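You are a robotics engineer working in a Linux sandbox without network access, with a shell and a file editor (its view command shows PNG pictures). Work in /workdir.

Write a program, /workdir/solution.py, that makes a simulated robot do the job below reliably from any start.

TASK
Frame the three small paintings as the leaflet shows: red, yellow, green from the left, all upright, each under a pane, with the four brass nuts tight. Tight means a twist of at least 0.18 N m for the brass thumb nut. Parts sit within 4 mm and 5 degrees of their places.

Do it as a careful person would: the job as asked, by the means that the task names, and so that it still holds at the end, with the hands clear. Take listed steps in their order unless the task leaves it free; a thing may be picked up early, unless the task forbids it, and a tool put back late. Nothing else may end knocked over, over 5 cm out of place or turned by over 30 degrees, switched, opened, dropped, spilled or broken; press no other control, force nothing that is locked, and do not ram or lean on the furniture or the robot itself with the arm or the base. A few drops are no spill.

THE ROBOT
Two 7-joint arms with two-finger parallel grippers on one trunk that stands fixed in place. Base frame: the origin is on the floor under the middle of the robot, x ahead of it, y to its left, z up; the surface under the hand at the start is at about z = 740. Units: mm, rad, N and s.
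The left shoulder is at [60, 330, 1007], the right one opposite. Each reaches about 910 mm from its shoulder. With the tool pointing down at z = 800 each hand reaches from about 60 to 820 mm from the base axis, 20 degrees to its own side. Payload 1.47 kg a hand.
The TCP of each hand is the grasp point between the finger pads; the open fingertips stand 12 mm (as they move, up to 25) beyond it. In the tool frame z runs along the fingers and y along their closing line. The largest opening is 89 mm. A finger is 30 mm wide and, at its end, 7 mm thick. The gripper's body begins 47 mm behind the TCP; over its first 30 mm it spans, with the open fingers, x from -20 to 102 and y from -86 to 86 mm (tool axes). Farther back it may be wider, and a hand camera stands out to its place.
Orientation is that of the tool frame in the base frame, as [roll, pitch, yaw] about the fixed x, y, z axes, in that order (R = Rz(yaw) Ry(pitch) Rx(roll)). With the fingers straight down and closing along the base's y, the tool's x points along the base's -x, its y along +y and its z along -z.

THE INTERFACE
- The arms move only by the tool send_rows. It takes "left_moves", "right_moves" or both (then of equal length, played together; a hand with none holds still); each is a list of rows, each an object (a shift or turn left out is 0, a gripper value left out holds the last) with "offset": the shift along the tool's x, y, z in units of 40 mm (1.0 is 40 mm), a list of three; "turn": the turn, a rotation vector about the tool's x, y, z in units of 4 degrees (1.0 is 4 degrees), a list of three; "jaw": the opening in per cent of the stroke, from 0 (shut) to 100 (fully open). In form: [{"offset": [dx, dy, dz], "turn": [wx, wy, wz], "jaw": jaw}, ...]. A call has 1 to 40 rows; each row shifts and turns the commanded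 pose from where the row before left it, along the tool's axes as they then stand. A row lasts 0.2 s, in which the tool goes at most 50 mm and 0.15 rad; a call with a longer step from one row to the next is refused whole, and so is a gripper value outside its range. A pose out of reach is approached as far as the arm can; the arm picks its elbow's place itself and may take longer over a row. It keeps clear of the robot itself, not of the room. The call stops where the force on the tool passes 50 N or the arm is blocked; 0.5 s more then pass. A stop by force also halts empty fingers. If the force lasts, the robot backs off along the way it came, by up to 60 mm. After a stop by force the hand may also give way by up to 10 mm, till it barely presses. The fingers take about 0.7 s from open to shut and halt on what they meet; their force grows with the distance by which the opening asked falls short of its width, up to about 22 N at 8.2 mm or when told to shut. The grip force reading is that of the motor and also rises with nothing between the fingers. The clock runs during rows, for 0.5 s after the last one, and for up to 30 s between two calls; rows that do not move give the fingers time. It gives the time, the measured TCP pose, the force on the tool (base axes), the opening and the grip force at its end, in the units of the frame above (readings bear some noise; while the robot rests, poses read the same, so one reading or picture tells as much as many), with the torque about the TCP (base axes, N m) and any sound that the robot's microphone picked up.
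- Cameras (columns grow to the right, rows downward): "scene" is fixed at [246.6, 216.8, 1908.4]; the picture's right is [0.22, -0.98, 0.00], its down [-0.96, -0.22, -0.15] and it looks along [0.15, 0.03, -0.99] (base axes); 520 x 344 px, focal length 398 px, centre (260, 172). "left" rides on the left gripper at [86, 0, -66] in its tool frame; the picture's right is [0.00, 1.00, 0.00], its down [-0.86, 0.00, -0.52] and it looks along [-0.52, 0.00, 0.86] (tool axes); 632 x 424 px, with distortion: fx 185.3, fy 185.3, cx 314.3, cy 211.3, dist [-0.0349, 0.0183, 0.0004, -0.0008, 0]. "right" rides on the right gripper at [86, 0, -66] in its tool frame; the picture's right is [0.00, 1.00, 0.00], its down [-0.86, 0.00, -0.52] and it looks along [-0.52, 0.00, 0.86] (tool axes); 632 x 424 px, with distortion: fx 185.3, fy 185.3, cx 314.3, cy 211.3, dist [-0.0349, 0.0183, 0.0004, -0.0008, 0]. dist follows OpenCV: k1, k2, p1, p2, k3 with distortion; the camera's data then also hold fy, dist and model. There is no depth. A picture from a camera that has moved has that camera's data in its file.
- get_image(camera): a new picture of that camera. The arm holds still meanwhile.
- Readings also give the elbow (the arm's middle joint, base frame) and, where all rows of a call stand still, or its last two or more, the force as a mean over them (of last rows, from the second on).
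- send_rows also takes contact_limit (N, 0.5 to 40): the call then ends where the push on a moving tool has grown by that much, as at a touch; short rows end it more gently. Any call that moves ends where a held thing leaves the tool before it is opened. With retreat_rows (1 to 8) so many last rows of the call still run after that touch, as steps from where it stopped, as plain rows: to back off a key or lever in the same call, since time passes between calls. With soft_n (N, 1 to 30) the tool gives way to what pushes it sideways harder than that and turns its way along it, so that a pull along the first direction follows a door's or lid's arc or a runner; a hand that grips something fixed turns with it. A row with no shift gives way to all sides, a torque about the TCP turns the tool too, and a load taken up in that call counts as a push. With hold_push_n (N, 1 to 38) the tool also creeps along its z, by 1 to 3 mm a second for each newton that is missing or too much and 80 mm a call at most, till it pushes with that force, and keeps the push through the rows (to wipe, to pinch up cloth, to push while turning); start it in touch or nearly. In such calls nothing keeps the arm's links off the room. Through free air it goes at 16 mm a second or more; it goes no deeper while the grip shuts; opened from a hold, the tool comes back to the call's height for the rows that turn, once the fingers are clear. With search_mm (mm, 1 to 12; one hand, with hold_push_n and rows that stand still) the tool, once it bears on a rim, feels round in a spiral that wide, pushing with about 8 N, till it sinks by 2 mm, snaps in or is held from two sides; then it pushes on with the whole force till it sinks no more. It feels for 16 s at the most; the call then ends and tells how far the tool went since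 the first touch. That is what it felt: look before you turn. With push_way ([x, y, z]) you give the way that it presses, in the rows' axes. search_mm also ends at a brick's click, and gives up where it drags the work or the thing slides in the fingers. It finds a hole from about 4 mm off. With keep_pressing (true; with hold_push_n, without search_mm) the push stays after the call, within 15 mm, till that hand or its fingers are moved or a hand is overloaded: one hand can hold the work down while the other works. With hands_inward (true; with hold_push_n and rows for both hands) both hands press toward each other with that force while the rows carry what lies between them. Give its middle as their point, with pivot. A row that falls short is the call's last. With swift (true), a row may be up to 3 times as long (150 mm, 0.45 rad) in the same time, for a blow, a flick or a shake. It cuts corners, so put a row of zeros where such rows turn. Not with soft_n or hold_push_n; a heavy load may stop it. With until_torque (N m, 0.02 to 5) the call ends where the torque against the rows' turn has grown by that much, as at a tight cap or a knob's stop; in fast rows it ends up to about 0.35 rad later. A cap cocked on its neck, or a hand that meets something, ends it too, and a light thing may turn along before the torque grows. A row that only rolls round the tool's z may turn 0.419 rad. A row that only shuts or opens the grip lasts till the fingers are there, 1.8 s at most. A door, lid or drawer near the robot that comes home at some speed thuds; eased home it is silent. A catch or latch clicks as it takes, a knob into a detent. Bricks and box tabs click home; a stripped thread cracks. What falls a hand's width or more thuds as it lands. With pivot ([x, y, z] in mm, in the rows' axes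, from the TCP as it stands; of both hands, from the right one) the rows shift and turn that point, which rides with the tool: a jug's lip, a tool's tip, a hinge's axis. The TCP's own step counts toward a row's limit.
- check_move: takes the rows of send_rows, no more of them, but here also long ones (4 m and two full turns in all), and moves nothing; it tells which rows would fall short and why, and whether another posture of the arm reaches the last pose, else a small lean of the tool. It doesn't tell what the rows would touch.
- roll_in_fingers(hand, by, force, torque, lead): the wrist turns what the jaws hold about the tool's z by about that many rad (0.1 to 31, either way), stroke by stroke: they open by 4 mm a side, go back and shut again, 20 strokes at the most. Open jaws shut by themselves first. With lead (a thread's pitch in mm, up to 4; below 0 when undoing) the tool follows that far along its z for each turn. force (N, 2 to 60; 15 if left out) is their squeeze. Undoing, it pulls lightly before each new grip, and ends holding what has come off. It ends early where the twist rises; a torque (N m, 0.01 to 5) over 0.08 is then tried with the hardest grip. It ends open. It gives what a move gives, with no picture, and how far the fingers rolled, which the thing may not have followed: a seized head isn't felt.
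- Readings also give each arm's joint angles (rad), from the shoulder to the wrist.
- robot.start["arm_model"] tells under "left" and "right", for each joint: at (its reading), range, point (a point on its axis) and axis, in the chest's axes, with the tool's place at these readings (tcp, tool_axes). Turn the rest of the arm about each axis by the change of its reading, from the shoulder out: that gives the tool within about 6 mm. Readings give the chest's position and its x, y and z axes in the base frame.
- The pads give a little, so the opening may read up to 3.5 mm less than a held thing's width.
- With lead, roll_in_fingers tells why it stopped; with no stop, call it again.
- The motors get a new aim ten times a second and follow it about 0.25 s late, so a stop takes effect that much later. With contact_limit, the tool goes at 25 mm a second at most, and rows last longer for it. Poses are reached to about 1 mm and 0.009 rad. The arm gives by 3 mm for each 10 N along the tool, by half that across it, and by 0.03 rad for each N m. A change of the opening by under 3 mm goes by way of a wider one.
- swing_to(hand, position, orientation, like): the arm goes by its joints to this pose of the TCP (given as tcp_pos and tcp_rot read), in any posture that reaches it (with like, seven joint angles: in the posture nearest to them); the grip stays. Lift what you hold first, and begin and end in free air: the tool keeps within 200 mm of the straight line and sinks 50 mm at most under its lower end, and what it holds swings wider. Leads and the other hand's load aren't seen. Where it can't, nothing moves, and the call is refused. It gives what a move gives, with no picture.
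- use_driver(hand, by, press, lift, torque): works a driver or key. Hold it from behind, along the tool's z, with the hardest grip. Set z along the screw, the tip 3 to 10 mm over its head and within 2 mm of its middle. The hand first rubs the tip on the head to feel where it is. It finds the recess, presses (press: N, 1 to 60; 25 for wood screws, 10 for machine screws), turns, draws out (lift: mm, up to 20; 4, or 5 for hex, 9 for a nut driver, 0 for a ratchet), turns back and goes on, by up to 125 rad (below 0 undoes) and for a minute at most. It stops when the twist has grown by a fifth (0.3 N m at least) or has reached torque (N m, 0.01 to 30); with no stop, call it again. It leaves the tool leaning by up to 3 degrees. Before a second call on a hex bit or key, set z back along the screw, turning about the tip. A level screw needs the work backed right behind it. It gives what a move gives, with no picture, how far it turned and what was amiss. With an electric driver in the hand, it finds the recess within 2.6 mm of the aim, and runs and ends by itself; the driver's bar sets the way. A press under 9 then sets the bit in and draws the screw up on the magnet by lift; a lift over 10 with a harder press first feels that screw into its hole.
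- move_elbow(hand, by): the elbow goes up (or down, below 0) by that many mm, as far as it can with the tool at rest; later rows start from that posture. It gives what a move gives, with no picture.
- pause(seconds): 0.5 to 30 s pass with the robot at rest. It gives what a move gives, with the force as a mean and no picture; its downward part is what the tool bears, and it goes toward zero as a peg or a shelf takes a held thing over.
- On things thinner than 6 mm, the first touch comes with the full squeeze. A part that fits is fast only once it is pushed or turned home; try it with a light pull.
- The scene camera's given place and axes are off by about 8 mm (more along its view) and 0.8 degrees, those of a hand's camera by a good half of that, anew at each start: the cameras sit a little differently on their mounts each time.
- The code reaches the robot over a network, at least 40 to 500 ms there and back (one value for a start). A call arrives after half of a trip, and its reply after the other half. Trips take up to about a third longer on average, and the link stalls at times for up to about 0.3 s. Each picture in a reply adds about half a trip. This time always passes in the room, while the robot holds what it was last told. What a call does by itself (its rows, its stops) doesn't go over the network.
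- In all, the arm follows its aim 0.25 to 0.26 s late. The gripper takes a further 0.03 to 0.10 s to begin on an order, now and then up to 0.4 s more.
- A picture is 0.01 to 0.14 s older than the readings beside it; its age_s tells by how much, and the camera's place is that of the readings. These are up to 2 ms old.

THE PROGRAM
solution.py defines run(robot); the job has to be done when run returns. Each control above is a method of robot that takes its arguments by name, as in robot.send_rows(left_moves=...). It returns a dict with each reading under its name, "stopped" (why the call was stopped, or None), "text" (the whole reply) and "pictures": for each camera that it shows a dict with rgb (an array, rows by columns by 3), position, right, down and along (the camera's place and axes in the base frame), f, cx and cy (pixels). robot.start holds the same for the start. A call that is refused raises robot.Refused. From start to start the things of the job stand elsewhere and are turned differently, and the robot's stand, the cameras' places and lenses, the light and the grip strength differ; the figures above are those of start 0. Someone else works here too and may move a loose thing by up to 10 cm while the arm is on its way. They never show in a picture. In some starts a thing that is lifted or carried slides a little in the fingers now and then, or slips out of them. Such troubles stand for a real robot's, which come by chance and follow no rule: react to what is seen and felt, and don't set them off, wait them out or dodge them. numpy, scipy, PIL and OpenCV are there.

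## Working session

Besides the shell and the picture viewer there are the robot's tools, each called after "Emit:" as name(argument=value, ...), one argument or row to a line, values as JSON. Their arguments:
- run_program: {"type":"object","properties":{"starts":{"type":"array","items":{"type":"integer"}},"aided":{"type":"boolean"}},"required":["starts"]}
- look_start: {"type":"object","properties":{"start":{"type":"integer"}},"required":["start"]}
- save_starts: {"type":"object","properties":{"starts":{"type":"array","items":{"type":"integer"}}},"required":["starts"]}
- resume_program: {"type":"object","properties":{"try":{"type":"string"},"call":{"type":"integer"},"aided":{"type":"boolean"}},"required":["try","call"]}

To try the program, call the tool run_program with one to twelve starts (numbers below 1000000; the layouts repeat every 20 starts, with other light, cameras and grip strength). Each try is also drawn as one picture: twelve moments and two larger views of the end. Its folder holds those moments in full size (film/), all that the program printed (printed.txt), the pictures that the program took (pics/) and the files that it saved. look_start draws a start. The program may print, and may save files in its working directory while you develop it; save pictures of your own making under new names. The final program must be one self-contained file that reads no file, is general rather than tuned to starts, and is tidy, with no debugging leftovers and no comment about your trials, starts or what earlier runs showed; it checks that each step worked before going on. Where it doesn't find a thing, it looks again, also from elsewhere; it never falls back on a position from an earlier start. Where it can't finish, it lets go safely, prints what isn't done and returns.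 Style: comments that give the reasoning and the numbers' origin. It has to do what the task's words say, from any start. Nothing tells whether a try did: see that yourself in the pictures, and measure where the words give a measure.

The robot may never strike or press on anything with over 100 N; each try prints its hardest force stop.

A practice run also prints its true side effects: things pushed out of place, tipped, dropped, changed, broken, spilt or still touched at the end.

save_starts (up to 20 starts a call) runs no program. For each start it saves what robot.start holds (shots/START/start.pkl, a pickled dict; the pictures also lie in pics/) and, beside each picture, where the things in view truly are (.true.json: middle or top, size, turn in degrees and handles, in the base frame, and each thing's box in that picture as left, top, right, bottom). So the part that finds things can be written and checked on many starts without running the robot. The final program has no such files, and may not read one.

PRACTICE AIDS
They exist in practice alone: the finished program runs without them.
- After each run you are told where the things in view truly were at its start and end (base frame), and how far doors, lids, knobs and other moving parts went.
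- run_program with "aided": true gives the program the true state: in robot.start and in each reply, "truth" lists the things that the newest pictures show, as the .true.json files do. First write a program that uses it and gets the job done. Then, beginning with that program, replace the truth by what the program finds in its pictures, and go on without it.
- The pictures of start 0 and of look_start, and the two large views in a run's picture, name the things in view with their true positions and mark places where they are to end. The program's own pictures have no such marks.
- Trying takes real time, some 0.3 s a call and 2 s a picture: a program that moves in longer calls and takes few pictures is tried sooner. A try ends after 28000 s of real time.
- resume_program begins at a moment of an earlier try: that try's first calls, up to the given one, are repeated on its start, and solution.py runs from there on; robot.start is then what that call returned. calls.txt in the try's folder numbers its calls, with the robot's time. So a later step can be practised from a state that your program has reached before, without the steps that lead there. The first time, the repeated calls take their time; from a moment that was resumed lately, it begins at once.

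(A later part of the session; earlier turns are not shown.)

```bash
cd /workdir && cat src/g_scout.py
```

```text
# ---------------------------------------------------------------------------
# Going about and looking
# ---------------------------------------------------------------------------

def measure(shape, views, guess, screens):
    """The pose of a part near a rough one. Rails and nuts may lie aslant on a tray's rim."""
    tilts = [(0, 0, 0)]
    if shape.colour in ('wood', 'brass'):
        tilts += [(-20, 0, 0), (20, 0, 0)] + [(0, -20, 0), (0, 20, 0)] * (shape is NUT)
    middle, best = pose(shape.size[2] / 2 * UP), None
    for rise, tilt in itertools.product((0, -7, 7), tilts):
        start = pose(rise * UP) @ guess @ middle @ pose(tilt=tilt) @ inverse(middle)
        fit = refine([Fit(shape.edges, start, LOOSE, screens)], views, (9, 6, 4, 2.5, 1.5, 1.0))
        if best is None or fit.support > best.support:
            best = fit
        if best.support > 0.88:
            break
    return best


def stood_upright(where, views):
    """The painting's pose with its y towards the top. All three show a pale plant whose leaves rise from the stem."""
    x, y = np.meshgrid(np.arange(-20.0, 21), np.arange(-32.0, 33))
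    points, rising = apply(where, np.dstack([x, y, np.full_like(x, 6)])), 0.0
    for view in views:
        seen = cv2.erode(view.sees(points).astype(np.uint8), np.ones((5, 5), np.uint8))
        pale = cv2.GaussianBlur(log_colour(sample(view.image, view.project(points))[..., 2]), (0, 0), 1)
        upwards, across = np.gradient(pale)
        # Right of the stem, the edges of a rising leaf have slopes of opposite signs; left of it, of the same.
        rising -= (np.clip(x / 6, -1, 1) * upwards * across * seen * seen[::-1]).sum()
    return where if rising > 0 else where @ pose(yaw=180)


class Scout:
    """Moves the hands over the table and keeps the Room up to date."""

    def __init__(self, robot):
        self.robot = robot
        self.hands = self.left, self.right = Hand(robot, 'left'), Hand(robot, 'right')
        self.room = Room(self.hands)

    # -- getting about --

    def travel(self, hand, goal, opening=None):
        """Only one arm is over the work at a time."""
        self.park(self.other(hand))
        self.move(hand, goal, opening)

    def move(self, hand, goal, opening):
        """Up to a safe height, across, and down to the goal; if need be by a way nearer to the robot."""
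        outline = np.vstack([hand.outline(), finger_points(opening or hand.read('width'))])

        def lack(tool):
            return max(0.0, SAFE - apply(tool, outline)[:, 2].min())

        def raised(tool):
            return pose(lack(tool) * UP) @ tool

        def drawn_back(tool, by):
            return pose((-np.clip(tool[0, 3] - 380, 0, by), 0, 0)) @ tool

        if hand.twist() > 26 and apart(hand.tool(), goal) > 80:
            # A swing may dip by 50 mm on its way, and the end of a held rail by some more.
            hand.rise(lack(pose(-65 * UP) @ hand.tool()))
            hand.untwist()
        elif lack(hand.tool()) > 4:
            hand.rise(lack(hand.tool()))
        start, end, routes = hand.tool(), raised(goal), []
        for by in (0, 40, 80, 130, 190, 260):
            stations = [drawn_back(start, by), drawn_back(end, by), end] if by else [end]
            path = hand.line(start, stations[0], unwound=hand.unwound_wrist())
            for a, b in zip(stations, stations[1:]):
                path += hand.line(a, b)
            path = [raised(tool) for tool in path]
            routes.append((sum(not self.room.clear_of_furniture(apply(tool, outline)) for tool in path), by, path))
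            if routes[-1][0] == 0:
                break
        hand.follow(min(routes)[2], opening, rest=0 if lack(goal) else 2)
        if lack(goal):
            # A long move can end 5 mm off, so the way down is a move of its own.
            hand.go(goal, step=25.0)

    def park(self, hand):
        place = tool_pose((330, 560 * hand.outward, 980), 180)
        if apart(hand.tool(), place) > 30:
            self.move(hand, place, None if hand.part else STROKE)

    def other(self, hand):
        return self.right if hand is self.left else self.left

    def nearest_hand(self, where):
        return min(self.hands, key=lambda hand: np.linalg.norm(where[:3, 3] - hand.shoulder))

    def look(self, hand, tool):
        """A picture from as near to this pose as the arm's reach and the leaflet allow."""
        outline = hand.outline() if hand.part else np.vstack([finger_points(STROKE), BODY_POINTS])
        tool = hand.within_reach(pose(max(0.0, SAFE - apply(tool, outline)[:, 2].min()) * UP) @ tool)
        way = (tool[:3, 3] - hand.shoulder) * (1, 1, 0)
        tool = pose(unit(way) * max(0.0, 190 - np.linalg.norm(way))) @ tool      # the elbow bends no further
        while tool[0, 3] > 400 and not self.room.clear_of_furniture(apply(tool, outline)):
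            tool = pose((-10, 0, 0)) @ tool
        excess = hand.wrist(tool) - np.clip(hand.wrist(tool), -WRIST_RANGE, WRIST_RANGE)
        self.travel(hand, tool @ pose(yaw=excess), None if hand.part else STROKE)
        return hand.view()

    def look_from_both_sides(self, hand, shape, where, tool=None):
        """Two pictures 110 mm apart, from just high enough to show all of the part."""
        top = apply(where, shape.size[2] * UP)
        if tool is None:
            tool = min((tool_pose(top, yaw_of(where) + shape.view_yaw + flip) for flip in (0, 180)),
                       key=lambda tool: abs(hand.wrist(tool)))
        tool = tool_pose(top, yaw_of(tool @ DOWN))
        ahead = apply(inverse(tool), corners(where, shape.solid))[:, 0].max() * 0.45 - 45
        sides = [tool @ pose((ahead, side, -65 - 0.22 * shape.size.max())) for side in (-55, 55)]
        return [self.look(hand, side) for side in sorted(sides, key=lambda side: apart(side, hand.tool()))]

    def touch(self, hand, where, headroom=7):
        """How high above the frame's underside the surface is that is expected at this tool pose."""
        opening = 14
        self.travel(hand, pose((fingertip(opening) + headroom + 7) * UP) @ where, opening)
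        hand.align(pose((fingertip(opening) + headroom) * UP) @ where, [(0, 0, 0)], 2.0, 2.0)
        hand.feel(-(headroom + 7) * UP, 3)
        return hand.tips() - self.room.frame[2, 3]

    # -- the first look round --

    def survey(self):
        """Four pictures from high up show the whole table. Then the frame serves to check both cameras."""
        views = [self.look(hand, tool_pose((480, y, 1005), yaw)) for hand, y, yaw in (
            (self.right, -330, 270), (self.right, 20, 270), (self.left, 560, 90), (self.left, 200, 90))]
        self.map_table(views)
        _, frame = next(self.likely_places(FRAME, views, AREA, TABLE + FRAME_TOP, 3.0, 1))
        # The frame is the same both ways round; its top is taken to be the side away from the robot.
        self.room.frame = frame if frame[0, 1] > 0 else frame @ pose(yaw=180)
        self.room.leaflet = find_leaflet(views, self.room.frame)
        first_place = self.room.frame
        self.feel_height(self.left, self.calibrate(self.left, LEVEL))
        # Both arms read true to well under a millimetre, so the second may lean on the first one's result.
        self.calibrate(self.right, (0.7, 0.7, 0.01, 0.01, 0.01, 0.2))
        self.map_table(views)
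        self.room.leaflet = find_leaflet(views, first_place)
        # Long before short and paintings before nuts: the one could pass for the other. Panes come later.
        for shape, count in [(p, 1) for p in PAINTINGS] + [(MOUNT, 1), (LONG_RAIL, 2), (SHORT_RAIL, 2), (NUT, 4)]:
            for _, where in self.likely_places(shape, views, AREA, TABLE + 17, 2.0 if shape is NUT else 3.0, count):
                self.room.loose.append(Part(shape, stood_upright(where, views) if shape in PAINTINGS else where))

    def map_table(self, views):
        room = self.room
        room.sheet = Sheet(views, *AREA, TABLE, 2.0)
        room.bare = bare_table(room.sheet)
        count, labels, stats, _ = cv2.connectedComponentsWithStats(room.bare)
        large = np.isin(labels, [k for k in range(1, count) if stats[k, cv2.CC_STAT_AREA] > 1500])
        if not large.any():
            raise Trouble('the table is not to be seen')
        room.rim = cv2.convexHull(room.sheet.points[large][:, :2].astype(np.float32))[:, 0]

    def likely_places(self, shape, views, area, height, step, count):
        """Candidates for a shape: on the table, and not where something else is known to be."""
        room = self.room
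        # A strip of the wooden floor beside the table would pass for a rail.
        sheet = Sheet(views, *area, height, step, room.leaflet, widened(room.rim, 0 if shape.colour == 'wood' else 15))
        allowed = np.ones(sheet.points.shape[:2], bool)
        taken = [(part.pose, part.shape) for part in room.loose if part.shape is not shape]
        taken += [(room.frame @ seat.pose, seat.shape) for seat in room.filled
                  if shape is PANE or seat.shape.colour == shape.colour and shape is not MOUNT]
        for where, other in taken:
            allowed &= ~sheet.polygon(corners(where, other.solid + [[-2], [2]]))
        return candidates(shape, sheet, allowed, count)

    def calibrate(self, hand, belief):
        """Find how the camera sits on the hand, from pictures of the frame with the hand turned four ways."""
        for _ in range(3):
            centre = apply(self.room.frame, FRAME_TOP * UP)
            bearing = hand.bearing(tool_pose(centre, 0))
            inward = pose(yaw=bearing)[:3, :3] @ (0, -25, 0)
            ways = [(90, (0, 0, 0)), (150, inward), (210, (0, -25, 0)), (270, (0, 0, 0))]
            ways.sort(key=lambda way: way[0] * -np.sign(hand.unwound_wrist()))
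            views = [self.look(hand, tool_pose(centre, bearing + yaw, tilt) @ pose((-20, 0, -110))) for yaw, tilt in ways]
            hand.camera.correction = np.eye(4)
            fit = refine([Fit(FRAME.edges, self.room.frame, belief)], views, (12, 8, 6, 4, 2.5, 1.5, 1, 1), hand.camera)
            # Each picture must agree by itself, or the frame was moved in between.
            if all(support(FRAME.edges, fit.pose, view) > 0.45 for view in views) and fit.support > 0.6:
                self.room.frame = fit.pose
                return views
            hand.camera.correction = np.eye(4)
            self.search_frame(hand)
            belief = (10, 10, belief[2], 0.01, 0.01, 10)
        raise Trouble('the frame back is not to be found')

    def feel_height(self, hand, views):
        """Pictures hardly tell a lower frame from a higher camera; a touch on the frame's wall does."""
        room = self.room
        tools = [room.frame @ tool_pose((x, y, FRAME_TOP), yaw) for x, y, *_ in FRAME.holds for yaw in (0, 180)]
        tool = min(tools, key=lambda tool: hand.stretch(tool) + abs(hand.wrist(tool)))
        error = self.touch(hand, tool) - FRAME_TOP
        if abs(error) < 3:
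            fit = Fit(FRAME.edges, pose(error * UP) @ room.frame, SLIDING)
            room.frame = refine([fit], views, (4, 2.5, 1.5, 1, 1), hand.camera).pose

    # -- the frame --

    def track_frame(self, views, screens=(), leeway=0.5):
        """Correct the frame's pose by what is within 2.5 mm of where it should be; tells whether it is there.

        Mount and rails have play, so they only bear witness; the pose comes from the studs and the frame itself.
        """
        room, screens = self.room, list(screens)
        edges = [stud_edges(RAIL_TOP if room.has(SHORT_RAIL) else MOUNT_TOP)]
        edges += [] if room.has(MOUNT) else room.bare_edges()
        nuts = [(where, solid) for where, solid in room.covers() if solid is NUT.solid]
        own = Fit(edges, room.frame, (leeway, leeway, 0.01, 0.01, 0.01, 0.4 * leeway), screens + nuts)
        fits = [own] + [Fit(seat.shape.edges[:1], room.frame @ seat.pose, SEATED, screens + room.covers(but=seat))
                        for seat in room.on_studs() if seat.shape is not NUT]
        refine(fits, views, (2.5, 2.0, 1.5, 1.0))
        if sum(fit.count - 0.45 * fit.seen for fit in fits) <= 0 or own.count < max(6, 0.3 * own.seen):
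            return False
        room.frame = own.pose
        return True

    def locate_frame(self, hand):
        """Measure the frame from two pictures that show all of it."""
        room = self.room
        if hand.part and hand.part.shape.size[0] > 100:      # it would hide too much
            hand = self.other(hand)
        edges, lift = (MOUNT.edges, pose(FRAME_TOP * UP)) if room.has(MOUNT) else (room.bare_edges(), np.eye(4))
        for _ in range(3):
            views = self.look_from_both_sides(hand, FRAME, room.frame)
            rough = refine([Fit(edges, room.frame @ lift, SLIDING, room.covers())], views, (8, 6, 4, 2.5, 1.5, 1.0))
            if rough.support > 0.45:
                room.frame = rough.pose @ inverse(lift)
                if self.track_frame(views, leeway=2.0):
                    return
            self.search_frame(hand)
        raise Trouble('the frame back is not to be found')

    def search_frame(self, hand):
        """Find the frame roughly after it has been moved, looking from higher up and round about."""
        room = self.room
        shape, height = (MOUNT, MOUNT_TOP) if room.has(MOUNT) else (FRAME, FRAME_TOP)
        for aside in (0, 150, -150, 300, -300):
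            centre = apply(room.frame, height * UP) + (0, aside, 0)
            view = self.look(hand, tool_pose(centre, 180) @ pose((-20, 0, -220)))
            score, where = next(self.likely_places(shape, [view], (centre - 330, centre + 330), centre[2], 3.0, 1))
            if score > 0.6:
                yaw = yaw_of(room.frame) + (yaw_of(where) - yaw_of(room.frame) + 90) % 180 - 90
                room.frame = pose((*where[:2, 3], room.frame[2, 3]), yaw)
                return
        raise Trouble('the frame back is not to be found')

    # -- loose parts --

    def inspect(self, hand, part, tool=None):
        """Measure a part from close by; tells whether it is there, or near there."""
        shape, room = part.shape, self.room
        screens = [(other.pose, other.shape.solid) for other in room.loose
                   if other.shape.size[2] > 10 and other.shape is not shape]

        def credible(fit):
            lowest = corners(fit.pose, shape.solid)[:, 2].min() - TABLE
            return (fit.support > shape.least and fit.count > 30 and -3 < lowest < 60 and lean_of(fit.pose) < 48
                    and not room.is_built_in(shape, fit.pose))

        for _ in range(3):
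            views = self.look_from_both_sides(hand, shape, part.pose, tool)
            top, span = apply(part.pose, shape.size[2] * UP), shape.size.max() / 2 + 130
            places = self.likely_places(shape, views, (top - span, top + span), top[2], 1.5 if span < 200 else 2.5, 4)
            guesses = sorted((where for score, where in places if score > 0.25), key=lambda where: apart(where, part.pose))
            fit = next(filter(credible, (measure(shape, views, where, screens) for where in [part.pose] + guesses[:2])), None)
            if fit is None:
                # What lies off the middle of these pictures is worth another look; what lies in it is not.
                if not guesses or apart(guesses[0], part.pose) < 25:
                    return False
                part.pose = guesses[0]
            else:
                moved, part.pose = apart(fit.pose, part.pose), fit.pose
                if moved < 25:
                    if shape in PAINTINGS:
                        part.pose = stood_upright(part.pose, views)
                    room.loose = [other for other in room.loose
                                  if other is part or other.shape is not shape or apart(other.pose, part.pose) > 20]
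                    return True
            tool = None
        return False

    def search(self, shape, near):
        """Look over the table, beginning at `near`, until a loose part of this shape is found."""
        room, tried, doubtful = self.room, [], []

        def found(where):
            if any(apart(where, other) < 25 for other in tried):
                return False
            tried.append(where)
            part = Part(shape, where)
            if self.inspect(self.nearest_hand(where), part):
                room.loose.append(part)
            return part in room.loose

        spots = [pose((x, y, TABLE + 17)) for x in (400, 620) for y in range(-420, 721, 190)]
        for spot in [pose((*near[:2, 3], TABLE + 17))] + sorted(spots, key=lambda spot: apart(spot, near)):
            centre = spot[:3, 3]
            view = self.look(self.nearest_hand(spot), tool_pose(centre, 180) @ pose((0, 0, -120 - shape.size.max() / 3)))
            for score, where in self.likely_places(shape, [view], (centre - 300, centre + 300), centre[2], 2.0, 3):
                # Half of a rail's stencil fits on many things.
                if score > (0.6 if shape.colour == 'wood' else 0.3) and found(where):
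                    return
                doubtful.append((score, where))
        if not any(found(where) for _, where in sorted(doubtful, key=lambda item: -item[0])[:10]):
            raise Trouble(f'no {shape.name} is to be found')
```

```bash
cd /workdir && cat src/a_geo.py src/b_shapes.py src/c_vision.py
```

```text
import itertools

import cv2
import numpy as np
from scipy.spatial.transform import Rotation

TABLE = 740.0                # height of the table; the frame's own height is measured
UP = np.array([0.0, 0.0, 1.0])
DOWN = np.diag([-1.0, 1.0, -1.0, 1.0])     # tool pointing down, camera towards -x


class Trouble(Exception):
    """A step did not work; the text says which."""


# ---------------------------------------------------------------------------
# Poses: 4 x 4 matrices in mm; angles in degrees
# ---------------------------------------------------------------------------

def pose(place=(0, 0, 0), yaw=0.0, tilt=(0, 0, 0)):
    """Turned by yaw about z, then by the rotation vector tilt, then put at place."""
    result = np.eye(4)
    turn = Rotation.from_rotvec(np.radians(tilt)) * Rotation.from_rotvec(np.radians(yaw) * UP)
    result[:3, :3], result[:3, 3] = turn.as_matrix(), place
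    return result


def inverse(matrix):
    return np.linalg.inv(matrix)


def apply(matrix, points):
    return np.asarray(points, float) @ matrix[:3, :3].T + matrix[:3, 3]


def turn_of(matrix):
    return np.degrees(Rotation.from_matrix(matrix[:3, :3]).as_rotvec())


def tilt_of(matrix):
    """The rotation vector that leans the upright onto the pose's z axis."""
    axis = np.cross(UP, matrix[:3, 2])
    size = np.linalg.norm(axis)
    return axis * np.degrees(np.arctan2(size, matrix[2, 2])) / max(size, 1e-9)


def yaw_of(matrix):
    level = pose(tilt=-tilt_of(matrix)) @ matrix
    return np.degrees(np.arctan2(level[1, 0], level[0, 0]))


def lean_of(matrix):
    return np.linalg.norm(tilt_of(matrix))


def apart(a, b):
    """Level distance between two poses."""
    return np.linalg.norm(a[:2, 3] - b[:2, 3])


def unit(vectors):
    return vectors / np.maximum(np.linalg.norm(vectors, axis=-1, keepdims=True), 1e-9)


def ramp(value, zero, one):
    return np.clip((value - zero) / (one - zero), 0, 1)


def box(length, width, bottom, top, x=0.0, y=0.0):
    return np.array([[x - length / 2, y - width / 2, bottom], [x + length / 2, y + width / 2, top]])


def corners(where, solid):
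    return apply(where, list(itertools.product(*solid.T)))


def rays_hit(eye, points, boxes, reach):
    """Which rays from eye through points meet a box within reach times the point's distance."""
    way = points - eye
    way = np.where(abs(way) < 1e-9, 1e-9, way)
    hit = np.zeros(len(points), bool)
    for low, high in boxes:
        a, b = (low - eye) / way, (high - eye) / way
        enter, leave = np.minimum(a, b).max(1), np.maximum(a, b).min(1)
        hit |= (enter < leave) & (enter < reach) & (leave > 0)
    return hit
# ---------------------------------------------------------------------------
# The parts. Each has its origin in the middle of its underside. Sizes were
# measured with the hand cameras; every fit of the kit has 1 mm of play.
# ---------------------------------------------------------------------------

PITCH = 82.0                 # between pockets, and between the mount's windows
STUDS = [(x, y) for x in (-133.0, 133.0) for y in (-60.0, 60.0)]
POCKET_FLOOR, FRAME_TOP, MOUNT_TOP, RAIL_TOP, STUD_TOP = 14.0, 24.0, 28.0, 42.0, 50.0
# The leaflet is an A3 card that leans back; its origin is the middle of its foot. The box is
# 10 mm too large each way, and thick enough to take in the stand behind the card.
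LEAFLET, LEAFLET_LEAN = box(60, 440, -10, 307, x=30), 30.0

# How an edge of each material shows: weights on log (R, G, B), and by how much that sum is
# at least higher on the material than on what may lie behind it. Brass is yellow, or glares white.
# A pane is clear; only its side faces show, as teal lines.
CONTRAST = {'dark': [((0, -1.5, 1), 0.15)], 'ivory': [((0, 0, 1), 0.12)], 'print': [((0, 0, -1), 0.30)],
            'wood': [((1, -1, 0), 0.10)], 'brass': [((0, 1, -1), 0.25), ((1, 0, 0), 0.35)],
            'bore': [((0, 1, 0), 0.25)], 'crease': [((1, 0, 0), 0.15)], 'teal': [((-1, 1, 0), 0.015)]}


class Edges:
    """Points on edges of one material, with the edge's direction and its two faces' normals."""

    def __init__(self, material, samples, solids=()):
        self.material, self.solids = material, solids
        self.point, self.along, self.face, self.other = (np.array(a, float) for a in zip(*samples))


def rectangle(length, width, z, x=0.0, face=1, hollow=False, step=5.0):
    """Samples round the rim of a top (face 1) or underside (-1), short of the corners."""
    for axis, sign in itertools.product((0, 1), (-1, 1)):
        normal, along = np.eye(3)[axis] * sign, np.eye(3)[1 - axis]
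        half, span = (length, width)[axis] / 2, (length, width)[1 - axis] / 2 - 2.5
        for t in np.linspace(-span, span, max(5, int(2 * span / step))):
            yield normal * half + along * t + (x, 0, z), along, face * UP, -normal if hollow else normal


def circle(radius, z, x=0.0, y=0.0, face=1, hollow=False, count=16):
    for angle in np.arange(count) * 2 * np.pi / count:
        normal = np.array([np.cos(angle), np.sin(angle), 0])
        yield normal * radius + (x, y, z), np.cross(UP, normal), face * UP, -normal if hollow else normal


def cylinder_side(radius, heights, x=0.0, y=0.0, count=24):
    """Lines up a cylinder's side; in each view two of them are its outline."""
    half = pose(yaw=180 / count)[:3, :3]
    for z in heights:
        for point, _, _, normal in circle(radius, z, x, y, count=count):
            yield point, UP, half @ normal, half.T @ normal


def block(solid):
    """Samples on the twelve edges of a box that is centred on the z axis."""
    (_, _, bottom), (x, y, top) = solid
    yield from rectangle(2 * x, 2 * y, top)
    yield from rectangle(2 * x, 2 * y, bottom, face=-1)
    for i, j, z in itertools.product((-1, 1), (-1, 1), np.linspace(bottom + 2, top - 2, 2)):
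        yield (i * x, j * y, z), UP, (i, 0, 0), (0, j, 0)


def stud_edges(bottom):
    """The studs as far as they stand out above the given height, up to where their points taper."""
    top = STUD_TOP - 1.8
    return Edges('brass', [s for x, y in STUDS for s in itertools.chain(
        circle(2.9, top, x, y), cylinder_side(2.9, np.arange(top - 0.7, bottom + 1, -1.5), x, y))])


class Shape:
    """What is known of a kind of part.

    edges   what a pose is fitted to
    colour, stencil   the map and the pattern (+1 on the part, -1 off it) that it is searched with
    turns   the yaws that leave it the same
    holds   ways to grip it: (x, y, yaw of the tool, width)
    depth   how far below its top the fingertips go
    """

    def __init__(self, name, size, edges, colour, stencil, turns=(0, 180), holds=(), depth=0.0):
        self.name, self.size, self.edges = name, np.array(size, float), edges
        self.colour, self.stencil = colour, stencil
        self.turns, self.holds, self.depth = turns, holds, depth
        self.solid = box(size[0], size[1], 0, size[2])
        # A rail's edges are best seen from both its long sides, and the others' from both their ends.
        self.view_yaw = 0 if colour == 'wood' else 90
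        # The share of the edges that must be found. A chair or the table's edge gives a rail up to a half.
        self.least = 0.6 if colour == 'wood' else 0.45


def within(x, y, length, width):
    return (abs(x) <= length / 2) & (abs(y) <= width / 2)


def in_windows(x, y, length, width):
    return sum(within(x - k * PITCH, y, length, width) for k in (-1, 0, 1)) > 0


def patch(length, width):
    """A filled oblong in a clear border, whose ends count as much as its sides."""
    return lambda x, y: (1.0 * within(x, y, length - 4, width - 4)
                         - within(x, abs(y) - width / 2 - 7, length, 8) / length * width
                         - within(abs(x) - length / 2 - 7, y, 8, width))


def frame_shape():
    # Pockets 54 x 78, joined by a channel 28 wide that breaks their long sides.
    pockets = [[s for s in rectangle(54, 78, FRAME_TOP, k * PITCH, hollow=True) if abs(s[0][1]) > 16]
               for k in (-1, 0, 1)]
    edges = [Edges('dark', samples) for samples in (rectangle(290, 144, FRAME_TOP), *pockets)]
    return Shape('frame back', (290, 144, FRAME_TOP), edges, 'dark',
                 lambda x, y: (1.0 * (within(x, y, 286, 140) & ~in_windows(x, y, 58, 82) & (abs(y) > 16))
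                               - in_windows(x, y, 48, 72) - (within(x, y, 322, 176) & ~within(x, y, 302, 156))),
                 holds=[(k * PITCH, y, 0, 33) for k in (-1, 0, 1) for y in (-55.5, 55.5)], depth=7)


def mount_shape():
    windows = [s for k in (-1, 0, 1) for s in rectangle(46, 70, 4, k * PITCH, hollow=True)]
    # The stencil leaves out the border, so that it also fits once the rails cover that.
    return Shape('window mount', (290, 144, 4), [Edges('ivory', [*rectangle(290, 144, 4), *windows])], 'ivory',
                 lambda x, y: 1.0 * (within(x, y, 238, 92) & ~in_windows(x, y, 50, 74)) - in_windows(x, y, 42, 66),
                 holds=[(x, y, 90, 36) for y in (0, -15, 15) for x in (-41, 41)], depth=4.8)


# A pad begins 3 mm above the fingertip, so a plate must be gripped deeper than that.
PLATE_HOLDS = [(0, y, 90, 52) for y in (0, -10, 10, -20, 20)]


def painting_shape(colour):
    # The print inside the white border shows from every side and on every ground.
    edges = Edges('print', rectangle(47.8, 71.8, 6, step=3))
    return Shape(colour + ' painting', (52, 76, 6), [edges], colour, patch(48, 72), (0,), PLATE_HOLDS, 4.2)


def pane_shape():
    return Shape('pane', (52, 76, 4), [Edges('teal', rectangle(52, 76, 2, step=3))], 'teal',
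                 lambda x, y: (1.0 * (within(x, y, 54, 78) & ~within(x, y, 49, 73))
                               - (within(x, y, 42, 66) | within(x, y, 70, 94) & ~within(x, y, 62, 86))),
                 holds=PLATE_HOLDS, depth=4.2)


def rail_shape(name, length, hole, tongue, holds):
    """Rails meet in half laps: tongues 24 long and 7 thick, below (0) or on top (7)."""
    slab, body = box(length, 24, tongue, tongue + 7), box(length - 48, 24, 7 - tongue, 14 - tongue)
    outline = [s for solid in (slab, body) for s in block(solid)
               if s[0][2] != 7 or abs(s[0][0]) > length / 2 - 23]
    holes = [s for x in (-hole, hole) for s in circle(4, tongue + 7, x, hollow=True)]
    # The outline hardly changes as a rail rolls; the crease between its lit top and its dim side does.
    creases = [s for s in rectangle(length - 48 * (tongue == 0), 24, 14) if s[3][1]]
    edges = [Edges('wood', outline, (slab, body)), Edges('bore', holes), Edges('crease', creases)]
    return Shape(name, (length, 24, 14), edges, 'wood', patch(length, 26), holds=[(x, 0, 0, 24) for x in holds], depth=10.5)


def nut_shape():
    outline = [*circle(12.2, 13.6, count=24), *circle(12.2, 0.4, face=-1, count=24), *cylinder_side(12.4, (3, 7, 11))]
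    edges = [Edges('brass', outline), Edges('bore', circle(3.3, 14, hollow=True))]
    return Shape('nut', (26, 26, 14), edges, 'brass',
                 lambda x, y: 1.0 * (np.hypot(x, y) < 12) - (abs(np.hypot(x, y) - 21) < 3),
                 range(0, 360, 30), [(0, 0, yaw, 26) for yaw in range(0, 180, 30)], 10.5)


FRAME, MOUNT, PANE, NUT = frame_shape(), mount_shape(), pane_shape(), nut_shape()
PAINTINGS = [painting_shape(colour) for colour in ('red', 'yellow', 'green')]
SHORT_RAIL = rail_shape('short rail', 144, 60, 0, (0, -15, 15, -28, 28))
LONG_RAIL = rail_shape('long rail', 290, 133, 7, (-50, 50, -70, 70, -90, 90, 0))
# ---------------------------------------------------------------------------
# Pictures
# ---------------------------------------------------------------------------

def fingertip(width):
    """How far the fingertips stand beyond the TCP: they swing on links 55 mm long."""
    return np.sqrt(55.0 ** 2 - (width / 2 - 8.9) ** 2) - 29.3


CENTRE = 0.3                 # px by which a picture's middle lies before the one that is given (measured)


class Camera:
    """A hand camera, with what has been learnt about how it really sits."""

    def __init__(self):
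        self.correction = np.eye(4)      # in the camera's own axes
        self.offsets = []                # its given place less the one that follows from the tool's reading
        self.table = None                # the table's colour in its latest picture that showed enough of it

    def offset(self):
        return np.median(self.offsets, 0)


class View:
    """One picture of a hand camera."""

    def __init__(self, picture, camera, tool, width):
        self.camera, self.lens, self.width = camera, picture, width
        self.given = np.eye(4)
        axes = np.array([picture[k] for k in ('right', 'down', 'along')]).T
        self.given[:3, :3], self.given[:3, 3] = Rotation.from_matrix(axes).as_matrix(), picture['position']
        self.tool = tool
        camera.offsets.append(self.given[:3, 3] - apply(tool, (86.4, 0, -66.4)))
        # Blurred edges lie where they should if the grey values are raised to 1.5.
        self.image = (np.asarray(picture['rgb'], np.float32)[..., :3] / 255) ** 1.5
        self.free, self.colours = self.not_gripper(), None

    def maps(self):
        self.colours = self.colours or colour_maps(self)
        return self.colours

    def eye(self):
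        """The camera's pose, in the frame of this hand's own readings."""
        return pose(-self.camera.offset()) @ self.given @ self.camera.correction

    def project(self, points):
        local = apply(inverse(self.eye()), points)
        depth = np.maximum(local[..., 2], 1.0)
        x, y = (np.clip(local[..., i] / depth, -2.5, 2.5) for i in (0, 1))
        k1, k2, p1, p2, k3 = self.lens['dist']
        r2 = x * x + y * y
        radial = 1 + r2 * (k1 + r2 * (k2 + r2 * k3))
        u = x * radial + 2 * p1 * x * y + p2 * (r2 + 2 * x * x)
        v = y * radial + 2 * p2 * x * y + p1 * (r2 + 2 * y * y)
        return np.stack([self.lens['f'] * u + self.lens['cx'] - CENTRE,
                         self.lens['fy'] * v + self.lens['cy'] - CENTRE], -1)

    def not_gripper(self):
        """Mask of the pixels that neither the fingers nor the gripper's body cover."""
        free = np.ones(self.image.shape[:2], np.uint8)
        half, tip = self.width / 2, fingertip(self.width)
        solids = [[(x, side * (half + y), z) for x in (-17, 17)
                   for y, z in ((0, tip), (9, tip), (0, tip - 48), (24, tip - 36), (50, tip - 70))]
                  for side in (-1, 1)]
        solids.append([(x, y, -43) for x in (-20, 42) for y in (-75, 75)])
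        for solid in solids:
            outline = self.project(apply(self.tool, solid))
            cv2.fillConvexPoly(free, cv2.convexHull(outline.round().astype(np.int32)), 0)
        free = cv2.erode(free, np.ones((7, 7), np.uint8), borderType=cv2.BORDER_CONSTANT, borderValue=0)
        return free.astype(np.float32)

    def sees(self, points):
        ahead = apply(inverse(self.eye()), points)[..., 2] > 20
        return ahead & (sample(self.free, self.project(points), cv2.INTER_NEAREST) > 0)


def sample(image, pixels, how=cv2.INTER_LINEAR):
    grid = pixels.astype(np.float32).reshape(len(pixels), -1, 2)
    return cv2.remap(image, grid, None, how).reshape(pixels.shape[:-1] + image.shape[2:])


def log_colour(values):
    """Log of the grey values; the small constant quiets the grain in the dark."""
    return np.log(np.maximum(values, 0) + 0.01) / 1.5


def trace(view, edges, where, radius, screens=()):
    """Look for edges up to radius mm beside where they should be, if the part's pose is `where`.

    Gives, for the points in view: the points, the picture's normals there, the pixels found, and
    which were found at all. screens are (pose, box) of things that may stand in the way.
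    """
    eye = view.eye()[:3, 3]
    local_eye = apply(inverse(where), eye)
    sight = unit(local_eye - edges.point)
    facing, other = (sight * edges.face).sum(1), (sight * edges.other).sum(1)
    outward = edges.other
    if edges.material == 'teal':
        keep = abs(other) > 0.12                     # a side face seen edge on has no width
    elif edges.material in ('print', 'bore'):
        keep = facing > 0.2
    elif edges.material == 'crease':
        keep = (facing > 0.2) & (other > 0.15)
    else:
        keep = (facing > 0.02) != (other > 0.02)     # on the outline one face shows and the other does not
        outward = edges.face + edges.other
        keep &= ~rays_hit(local_eye, edges.point + 0.5 * outward, edges.solids, np.inf)
    if edges.material == 'wood':
        keep &= sight[:, 2] > 0.5                    # at a glancing angle the varnish shows pale grey
    points = apply(where, edges.point)
    keep &= view.sees(points)
    for screen, solid in screens:
        back = inverse(screen)
        keep &= ~rays_hit(apply(back, eye), apply(back, points), [solid + [[-2], [2]]], 1)
    if not keep.any():
        return np.zeros((0, 3)), np.zeros((0, 2)), np.zeros((0, 2)), np.zeros(0, bool)
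    points, turn = points[keep], where[:3, :3].T
    pixels = view.project(points)
    along = unit(view.project(points + 0.1 * edges.along[keep] @ turn) - pixels)
    normal = along[:, ::-1] * (1, -1)
    outward = view.project(points + 0.1 * outward[keep] @ turn) - pixels
    normal *= np.where((normal * outward).sum(1) < 0, -1, 1)[:, None]

    # Colour profiles across the edge in half pixels, each the mean of three.
    limit = np.clip(radius * view.lens['f'] / np.linalg.norm(points - eye, axis=1), 1.5, 16)
    steps = np.arange(-np.ceil(limit.max()) - 4, np.ceil(limit.max()) + 4.1, 0.5)
    line = pixels[:, None] + normal[:, None] * steps[:, None]
    colour = sum(sample(view.image, line + k * along[:, None], cv2.INTER_CUBIC) for k in (-1, 0, 1)) / 3
    value = log_colour(colour) @ np.array([np.divide(*way) for way in CONTRAST[edges.material]]).T

    def beside(values, by):
        return np.roll(values, -by, 1)

    if edges.material == 'teal':
        value = sum(beside(value[..., 0], by) for by in range(-2, 3)) / 5
        strength = value - (beside(value, -7) + beside(value, 7)) / 2
        contrast = value - np.maximum(beside(value, -7), beside(value, 7))
    else:
        strength = np.linalg.norm(beside(colour, 1) - beside(colour, -1), axis=2)
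        contrast = (beside(value, -3) - beside(value, 3)).max(2)
    before, after = beside(strength, -1), beside(strength, 1)
    peak = (strength >= before) & (strength > after) & (contrast > 1) & (abs(steps) <= limit[:, None])
    score = peak * np.sqrt(abs(strength)) * ramp(contrast, 0, 3) / (1 + (steps / limit[:, None]) ** 2)
    best = (np.arange(len(points)), score.argmax(1))
    bend = before[best] - 2 * strength[best] + after[best]
    found = steps[best[1]] + 0.25 * (before[best] - after[best]) / np.minimum(bend, -1e-9)
    return points, normal, pixels + normal * found[:, None], score[best] > 0


def misfit(view, points, normal, found):
    """How many pixels the points lie beside their edges, and how that changes as they move."""
    pixels = view.project(points)
    slope = np.stack([((view.project(points + 0.01 * axis) - pixels) * normal).sum(1) * 100 for axis in np.eye(3)], 1)
    return ((pixels - found) * normal).sum(1), slope


def leverage(slope, points, about):
    """The change of the misfit with a shift (mm) and turn (degrees) of the points in the axes of `about`."""
    moment = np.cross(points - about[:3, 3], slope)
    return np.hstack([slope @ about[:3, :3], np.radians(moment @ about[:3, :3])])


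def nudged(where, step):
    return where @ pose(step[:3], tilt=step[3:])


# How far a pose is believed beforehand: shifts in mm and turns in degrees, in the part's axes.
LOOSE = (10, 10, 6, 15, 15, 10)
LEVEL = (10, 10, 6, 0.01, 0.01, 10)
SLIDING = (10, 10, 0.01, 0.01, 0.01, 10)
SEATED = (1.5, 1.5, 0.5, 0.01, 0.01, 0.5)


class Fit:
    """A pose that is being fitted to edges.

    seen, count, support   how many edge points are in view, how many of them agree, and the share of those
    """

    def __init__(self, edges, where, belief, screens=()):
        self.edges, self.start, self.belief, self.screens = edges, where, np.array(belief, float), screens
        self.pose, self.seen, self.count, self.support = where, 0, 0, 0.0


def refine(fits, views, radii=(6, 4, 2.5, 1.5, 1.0), camera=None):
    """Move the fits onto the edges in the views, searching ever closer.

    With a camera given, how it sits on the hand is fitted along with them.
    """
    size = 6 * len(fits) + 6
    for radius in radii:
        traces, totals = [], np.zeros(len(fits))
        for (k, fit), view in itertools.product(enumerate(fits), views):
            parts = [trace(view, edges, fit.pose, radius, fit.screens) for edges in fit.edges]
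            points, normal, found, good = (np.concatenate(column) for column in zip(*parts))
            totals[k] += len(points)
            if good.any():
                traces.append((k, view, apply(inverse(fit.pose), points[good]), normal[good], found[good]))
        for _ in range(3):
            matrix, vector, agreeing = np.zeros((size, size)), np.zeros(size), np.zeros(len(fits))
            for k, view, local, normal, found in traces:
                points = apply(fits[k].pose, local)
                error, slope = misfit(view, points, normal, found)
                rows = np.zeros((len(points), size))
                rows[:, 6 * k:6 * k + 6] = leverage(slope, points, fits[k].pose)
                if camera:
                    rows[:, -6:] = -leverage(slope, points, view.eye())
                # Each point counts as good to half a pixel; stray ones hardly count.
                weight = 4 / (1 + (error / (0.35 * radius)) ** 2)
                matrix += rows.T @ (rows * weight[:, None])
                vector -= rows.T @ (error * weight)
                agreeing[k] += (abs(error) < 0.7).sum()
            # The mount of a camera is off by some 5 mm and half a degree.
            drift = [inverse(fit.start) @ fit.pose for fit in fits] + [camera.correction if camera else np.eye(4)]
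            belief = np.concatenate([fit.belief for fit in fits] + [(5, 5, 5, 0.5, 0.5, 0.5)])
            matrix += np.diag(belief ** -2.0)
            vector -= np.concatenate([np.r_[d[:3, 3], turn_of(d)] for d in drift]) / belief ** 2
            step = np.linalg.solve(matrix, vector)
            for k, fit in enumerate(fits):
                fit.pose = nudged(fit.pose, step[6 * k:6 * k + 6])
            if camera:
                camera.correction = nudged(camera.correction, step[-6:])
    for fit, seen, count in zip(fits, totals, agreeing):
        fit.seen, fit.count, fit.support = seen, count, count / max(seen, 1)
    return fits[0]


def support(edges, where, view):
    """The share of a part's edge points in one view that lie on edges."""
    return refine([Fit(edges, where, [0.01] * 6)], [view], (1.0,)).support
```

```bash
cd /workdir && cat src/d_search.py src/e_hand.py
```

```text
# ---------------------------------------------------------------------------
# Searching: colour maps, laid out as seen from above, and matched with stencils
# ---------------------------------------------------------------------------

def colour_maps(view):
    """For each material, how much each pixel looks like it (0 to 1).

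    Colours are log ratios to the green table's, which takes out the light and the camera's cast.
    """
    logs = log_colour(cv2.GaussianBlur(view.image, (0, 0), 0.6))
    colour = np.dstack([logs[..., 1], logs[..., 0] - logs[..., 1], logs[..., 2] - logs[..., 1]])
    light, red, blue = colour.transpose(2, 0, 1)
    table = (abs((red + blue) / 2 + 0.185) < 0.115) & (abs(red - blue) < 0.45) & (light > -1.15) & (view.free > 0)
    if table.sum() > 4000 or view.camera.table is None:
        view.camera.table = np.median(colour[table] if table.any() else colour.reshape(-1, 3), 0)
    light, red, blue = (colour - view.camera.table).astype(np.float32).transpose(2, 0, 1)
    grey, warm = (red + blue) / 2, red - blue
    lines = cv2.morphologyEx(-red, cv2.MORPH_TOPHAT, np.ones((11, 11), np.uint8))
    return {
        'table': ramp(abs(grey), 0.07, 0.035) * ramp(abs(warm), 0.2, 0.12) * ramp(light, -0.9, -0.7),
        'dark': ramp(light, -0.15, -0.4) * ramp(grey, 0.04, 0.08) * ramp(warm, 0.25, 0.12),
        'ivory': ramp(light, -0.05, 0.15) * ramp(grey, 0.02, 0.05) * ramp(warm, 0.3, 0.2),
        'wood': ramp(red, 0.2, 0.3) * ramp(red, 0.75, 0.6) * ramp(blue, -0.45, -0.3) * ramp(light, 0.3, 0.1),
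        'brass': ramp(blue, -0.3, -0.55) * ramp(red, 0.08, 0.18),
        'red': ramp(red, 0.45, 0.62) * ramp(light, -1.1, -0.9),
        'yellow': ramp(blue, -0.4, -0.7) * ramp(red, 0.0, 0.1) * ramp(red, 0.6, 0.45),
        'green': ramp(red, 0.0, -0.12) * ramp(blue, -0.15, -0.35),
        'teal': ramp(lines, 0.015, 0.06) * ramp(blue, -0.25, -0.1) * ramp(red, 0.25, 0.15),
    }


class Sheet:
    """A piece of a level plane, in square cells, and where the views show them.

    Left out is what a view shows in front of the leaflet, and beyond the rim of the table.
    """

    def __init__(self, views, low, high, height, step, leaflet=None, rim=None):
        self.views, self.step, self.low = views, step, np.array(low[:2], float)
        xs, ys = (np.arange(low[i], high[i], step) for i in (0, 1))
        self.points = np.stack(np.broadcast_arrays(xs[:, None], ys[None], height), -1).astype(float)
        self.pixels, self.weights = [view.project(self.points) for view in views], []
        for view in views:
            eye = view.eye()[:3, 3]
            seen = view.sees(self.points)
            if leaflet is not None:
                back = inverse(leaflet)
                hidden = rays_hit(apply(back, eye), apply(back, self.points.reshape(-1, 3)), [LEAFLET], 1)
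                seen &= ~hidden.reshape(seen.shape)
            if rim is not None:
                seen &= self.polygon(eye[:2] + (rim - eye[:2]) * (eye[2] - height) / (eye[2] - TABLE))
            # The nearest, steepest view counts most.
            self.weights.append(seen * ((eye[2] - height) / np.linalg.norm(self.points - eye, axis=2)) ** 8)

    def layers(self, colour):
        return [sample(view.maps()[colour], pixels) * (weight > 0)
                for view, pixels, weight in zip(self.views, self.pixels, self.weights)]

    def blend(self, colour):
        total = sum(layer * weight for layer, weight in zip(self.layers(colour), self.weights))
        return (total / np.maximum(sum(self.weights), 1e-12)).astype(np.float32)

    def cells(self, points):
        """Points as OpenCV wants them for drawing on a layer."""
        return ((np.asarray(points)[:, :2] - self.low) / self.step)[:, ::-1].round().astype(np.int32)

    def polygon(self, points):
        mask = np.zeros(self.points.shape[:2], np.uint8)
        return cv2.fillConvexPoly(mask, cv2.convexHull(self.cells(points)), 1) > 0

    def match(self, layers, stencil, size, yaws):
        """For each cell the best score of the stencil centred there, and the yaw it had.

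        The score is a layer's mean on the stencil's plus side less that on its minus side.
        """
        count = int(size / self.step) + 1
        x, y = np.mgrid[-count:count + 1, -count:count + 1] * self.step
        best, best_yaw = np.full(layers[0].shape, -np.inf), np.zeros(layers[0].shape)
        for yaw in yaws:
            c, s = np.cos(np.radians(yaw)), np.sin(np.radians(yaw))
            kernel = stencil(c * x + s * y, c * y - s * x)
            plus, minus = np.maximum(kernel, 0), np.maximum(-kernel, 0)
            kernel = (plus / plus.sum() - minus / max(minus.sum(), 1)).astype(np.float32)
            score = np.max([cv2.filter2D(layer.astype(np.float32), -1, kernel, borderType=cv2.BORDER_CONSTANT)
                            for layer in layers], 0)
            best_yaw[score > best] = yaw
            best = np.maximum(best, score)
        return best, best_yaw


def candidates(shape, sheet, allowed, count):
    """The likeliest level poses of a shape on the sheet, best first, with their scores."""
    reach = np.hypot(*shape.size[:2]) / 2
    # Yaws so close that the corners are at most 2.5 mm, or a fortieth of the length, off.
    yaws = [0] if shape is NUT else np.arange(-90, 90, np.degrees(max(4, reach / 20) / reach))
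    # Glare hides a nut or a pane's sides in some views, and the thin lines of two views do not coincide.
    layers = sheet.layers(shape.colour) if shape in (NUT, PANE) else [sheet.blend(shape.colour)]
    score, yaw = sheet.match([layer * allowed for layer in layers], shape.stencil, reach + 24, yaws)
    for _ in range(count):
        cell = np.unravel_index(score.argmax(), score.shape)
        where = pose(sheet.points[cell] - shape.size[2] * UP, yaw[cell])
        yield score[cell], where
        score[sheet.polygon(corners(where, shape.solid * (1.6, 1.6, 1)))] = -np.inf


def find_leaflet(views, frame):
    """The leaflet's pose, from its foot: paper behind a line, the table before it and beside it."""
    far = corners(frame, FRAME.solid)[:, 0].max()
    sheet = Sheet(views, (far - 100, -450), (far + 350, 800), TABLE + 4, 2.0)
    paper = sheet.blend('ivory') - sheet.blend('table') - sheet.blend('dark') / 2

    def foot(x, y):
        return (1.0 * within(x - 8, y, 14, 416) - within(x + 8, y, 14, 416)
                - 4.0 * within(x - 6, abs(y) - 232, 12, 24))

    score, yaw = sheet.match([paper], foot, 250, np.arange(-20, 20.1, 1.0))
    score[sheet.points[..., 0] < far - 30] = -np.inf
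    cell = np.unravel_index(score.argmax(), score.shape)
    return pose(sheet.points[cell], yaw[cell]) @ pose(tilt=(0, LEAFLET_LEAN, 0))


def bare_table(sheet):
    """Where some view sees the table itself; specks and scribbles on it are passed over."""
    bare = (np.max(sheet.layers('table'), 0) > 0.5).astype(np.uint8)
    for operation, size in ((cv2.MORPH_OPEN, 2), (cv2.MORPH_CLOSE, 5), (cv2.MORPH_OPEN, 5)):
        bare = cv2.morphologyEx(bare, operation, np.ones((size, size), np.uint8))
    return bare
# ---------------------------------------------------------------------------
# One arm
# ---------------------------------------------------------------------------

STROKE = 88.7
SAFE = TABLE + 70            # nothing on the table is higher than a nut resting on a stud (63)
# From the arm's model: the wrist's bending joint lies behind the TCP and beside the tool's axis.
# Upper arm and forearm are cranked: their lengths from joint to joint, and their cranks in rad.
WRIST_BACK, WRIST_ASIDE = 247.0, 76.0
UPPER_ARM, FOREARM = (297.7, 0.177), (351.2, 0.223)
REACH = 636.0                # the two are 649 together; the rest is kept to correct with
WRIST_RANGE = 140.0          # the last joint ends at 175, and the elbow's swing takes up to 30 of that


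def tool_pose(place, yaw, tilt=(0, 0, 0)):
    """The tool pointing down; at yaw 0 its camera is towards -x, at 180 towards +x."""
    return pose(place, yaw, tilt) @ DOWN


def finger_points(width):
    """Points on the outside of both fingers and their links, in the tool's axes."""
    tip = fingertip(width)
    return np.array([(x, side * (width / 2 + y), tip - back) for side in (-1, 1) for x in (-15, 0, 15)
                     for y, back in ((0, 0), (7, 0), (11, 15), (22, 33), (42, 60))])


# The camera's housing and the gripper's body.
BODY_POINTS = np.array([(x, side * y, z) for side in (-1, 1)
                        for x, y, z in ((104, 24, -47), (104, 24, -90), (45, 70, -90), (-40, 70, -90))])


class Hand:
    """Every move is worked out from the measured pose, so the arm's errors do not add up."""

    def __init__(self, robot, side):
        self.robot, self.side, self.reply = robot, side, robot.start
        self.outward = 1 if side == 'left' else -1
        self.shoulder = np.array(robot.start['chest position']) + (60, 330 * self.outward, 0)
        self.camera = Camera()
        self.part = None         # what it holds ...
        self.held = None         # ... that part's pose in the tool's axes ...
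        self.grip_width = None   # ... and the opening that it was gripped with

    def read(self, name):
        return self.reply[f'{self.side}_{name}']

    def tool(self):
        tool = pose(self.read('tcp_pos'))
        tool[:3, :3] = Rotation.from_euler('xyz', self.read('tcp_rot')).as_matrix()
        return tool

    def bearing(self, tool):
        x, y, _ = apply(tool, (0, 0, -WRIST_BACK)) - self.shoulder
        return np.degrees(np.arctan2(y, x))

    def wrist(self, tool):
        """About how far the last joint is from the middle of its range at this pose."""
        return (yaw_of(tool @ DOWN) - self.bearing(tool)) % 360 - 180

    def stretch(self, tool):
        """How far the forearm's end must be from the shoulder."""
        way = apply(tool, (0, 0, -WRIST_BACK)) - self.shoulder
        along = way @ tool[:3, 2]
        return np.hypot(np.linalg.norm(way - along * tool[:3, 2]) - WRIST_ASIDE, along)

    def within_reach(self, tool):
        """The same pose, drawn towards the shoulder as far as it takes."""
        inward = unit((self.shoulder - tool[:3, 3]) * (1, 1, 0))
        for _ in range(200):
            if self.stretch(tool) <= REACH:
                break
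            tool = pose(4 * inward) @ tool
        return tool

    def outline(self):
        """Points on the gripper and on what it holds, in the tool's axes."""
        points = [finger_points(self.read('width')), BODY_POINTS]
        if self.part:
            points.append(corners(self.held, self.part.shape.solid))
        return np.vstack(points)

    def line(self, start, goal, step=45.0, unwound=None):
        """Poses from start to goal, a row apart. The yaw goes the way that the last joint can."""
        yaws = [self.bearing(tool) + 180 + self.wrist(tool) for tool in (start, goal)]
        if unwound is not None:
            yaws[0] += 360 * np.round((unwound - self.wrist(start)) / 360)
        ends = np.array([np.r_[tool[:3, 3], yaw, tilt_of(tool @ DOWN)] for tool, yaw in zip((start, goal), yaws)])
        way = ends[1] - ends[0]
        count = int(max(np.linalg.norm(way[:3]) / step, (abs(way[3]) + np.linalg.norm(way[4:])) / 8)) + 1
        return [tool_pose(at[:3], at[3], at[4:]) for at in np.linspace(*ends, count + 1)[1:]]

    def unwound_wrist(self):
        """wrist() as the arm stands; near half a turn only the joint's reading tells which way round it is."""
        wrist, joint = self.wrist(self.tool()), self.outward * np.degrees(self.read('joint angles')[6])
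        return wrist + 360 * np.round((joint - wrist) / 360)

    def twist(self):
        """How far the upper arm is rolled out of the upright plane through shoulder and hand."""
        return abs(np.degrees(self.read('joint angles')[2]))

    def untwist(self):
        """Swing the elbow back into that plane; left to drift, it runs the first joint into its stop."""
        tool = self.tool()
        x, y, height = apply(tool, (0, 0, -WRIST_BACK)) - self.shoulder
        out = np.hypot(x, y) - WRIST_ASIDE
        (upper, upper_bend), (fore, fore_bend) = UPPER_ARM, FOREARM
        span = min(np.hypot(out, height), upper + fore - 1)
        lift = np.arctan2(out, height) - np.arccos((upper ** 2 + span ** 2 - fore ** 2) / (2 * upper * span)) - upper_bend
        bend = np.arccos((span ** 2 - upper ** 2 - fore ** 2) / (2 * upper * fore)) + upper_bend + fore_bend
        roll = self.outward * np.radians(self.unwound_wrist())
        like = [-self.outward * np.arctan2(y, x), lift, 0, bend, 0, np.pi - lift - bend, roll]
        try:
            self.reply = self.robot.swing_to(
                hand=self.side, position=tool[:3, 3].tolist(), like=[float(angle) for angle in like],
                orientation=Rotation.from_matrix(tool[:3, :3]).as_euler('xyz').tolist())
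        except self.robot.Refused:
            return               # the next journey tries again from another place
        self.check_hold()

    def send(self, rows, **options):
        """Play rows; tells whether they were stopped."""
        for first in range(0, len(rows), 40):
            self.reply = self.robot.send_rows(**{self.side + '_moves': rows[first:first + 40]}, **options)
            if self.reply['stopped']:
                break
        self.check_hold()
        return self.reply['stopped']

    def check_hold(self):
        stopped = self.reply['stopped']
        if self.part and ('left the tool' in (stopped or '') or self.read('width') < self.grip_width - 4):
            part, self.part = self.part, None
            part.pose = self.tool() @ self.held
            part.pose = pose((*part.pose[:2, 3], TABLE + 8), yaw_of(part.pose))
            raise Trouble(f'the {part.shape.name} slipped out of the {self.side} hand')

    def follow(self, path, opening=None, rest=2):
        """Go through poses in free air. The arm creeps on for a while, hence the rows of rest."""
        rows, last = [], self.tool()
        for tool in path:
            step = inverse(last) @ tool
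            rows.append({'offset': (step[:3, 3] / 40).tolist(), 'turn': (turn_of(step) / 4).tolist()})
            last = tool
        if opening is not None:
            rows[0]['jaw'] = min(100.0, 100 * opening / STROKE)
        if self.send(rows + [{}] * rest):
            raise Trouble(f'the {self.side} hand met something on its way')
        if np.linalg.norm(self.tool()[:3, 3] - last[:3, 3]) > 15:
            raise Trouble(f'the {self.side} hand fell short of where it was sent')

    def go(self, goal, step=45.0, rest=2):
        self.follow(self.line(self.tool(), goal, step), rest=rest)

    def rise(self, by):
        if by > 0:
            self.go(pose(by * UP) @ self.tool(), step=15.0, rest=0)

    def align(self, goal, points, level, height, tries=8):
        """Correct until the points (tool axes) are all where they should be, within these two tolerances.

        Each move ends with a new error of its own, so only part of what is left is corrected.
        """
        for attempt in range(tries):
            tool = self.tool()
            miss = apply(goal, points) - apply(tool, points)
            worst = max(np.linalg.norm(miss[:, :2], axis=1).max() / level, abs(miss[:, 2].mean()) / height)
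            if worst < 1 + attempt / tries:
                return
            error, gain = inverse(tool) @ goal, 0.9 if abs(miss).max() > 2.5 else 0.65
            self.follow([tool @ pose(gain * error[:3, 3], tilt=gain * turn_of(error))], rest=1)

    def feel(self, way, force):
        """Move by way (base axes) until the push has grown by force; gives how much of it was left."""
        start, length = self.tool(), np.linalg.norm(way)
        count = int(length / (1.5 if length < 12 else 3.0)) + 1
        self.send([{'offset': (start[:3, :3].T @ way / count / 40).tolist()}] * count, contact_limit=force)
        return length - (self.tool()[:3, 3] - start[:3, 3]) @ way / length

    def jaw(self, opening):
        self.send([{'jaw': min(100.0, 100 * opening / STROKE)}])

    def release(self):
        """Open a little: the fingers are still beside the part, and maybe beside others."""
        part, self.part = self.part, None
        part.pose = self.tool() @ self.held
        self.jaw(self.grip_width + 12)

    def tips(self):
        """The height of the lowest fingertip."""
        return apply(self.tool(), finger_points(self.read('width')))[:, 2].min()

    def view(self):
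        picture = self.robot.get_image(camera=self.side)['pictures'][self.side]
        return View(picture, self.camera, self.tool(), self.read('width'))
```

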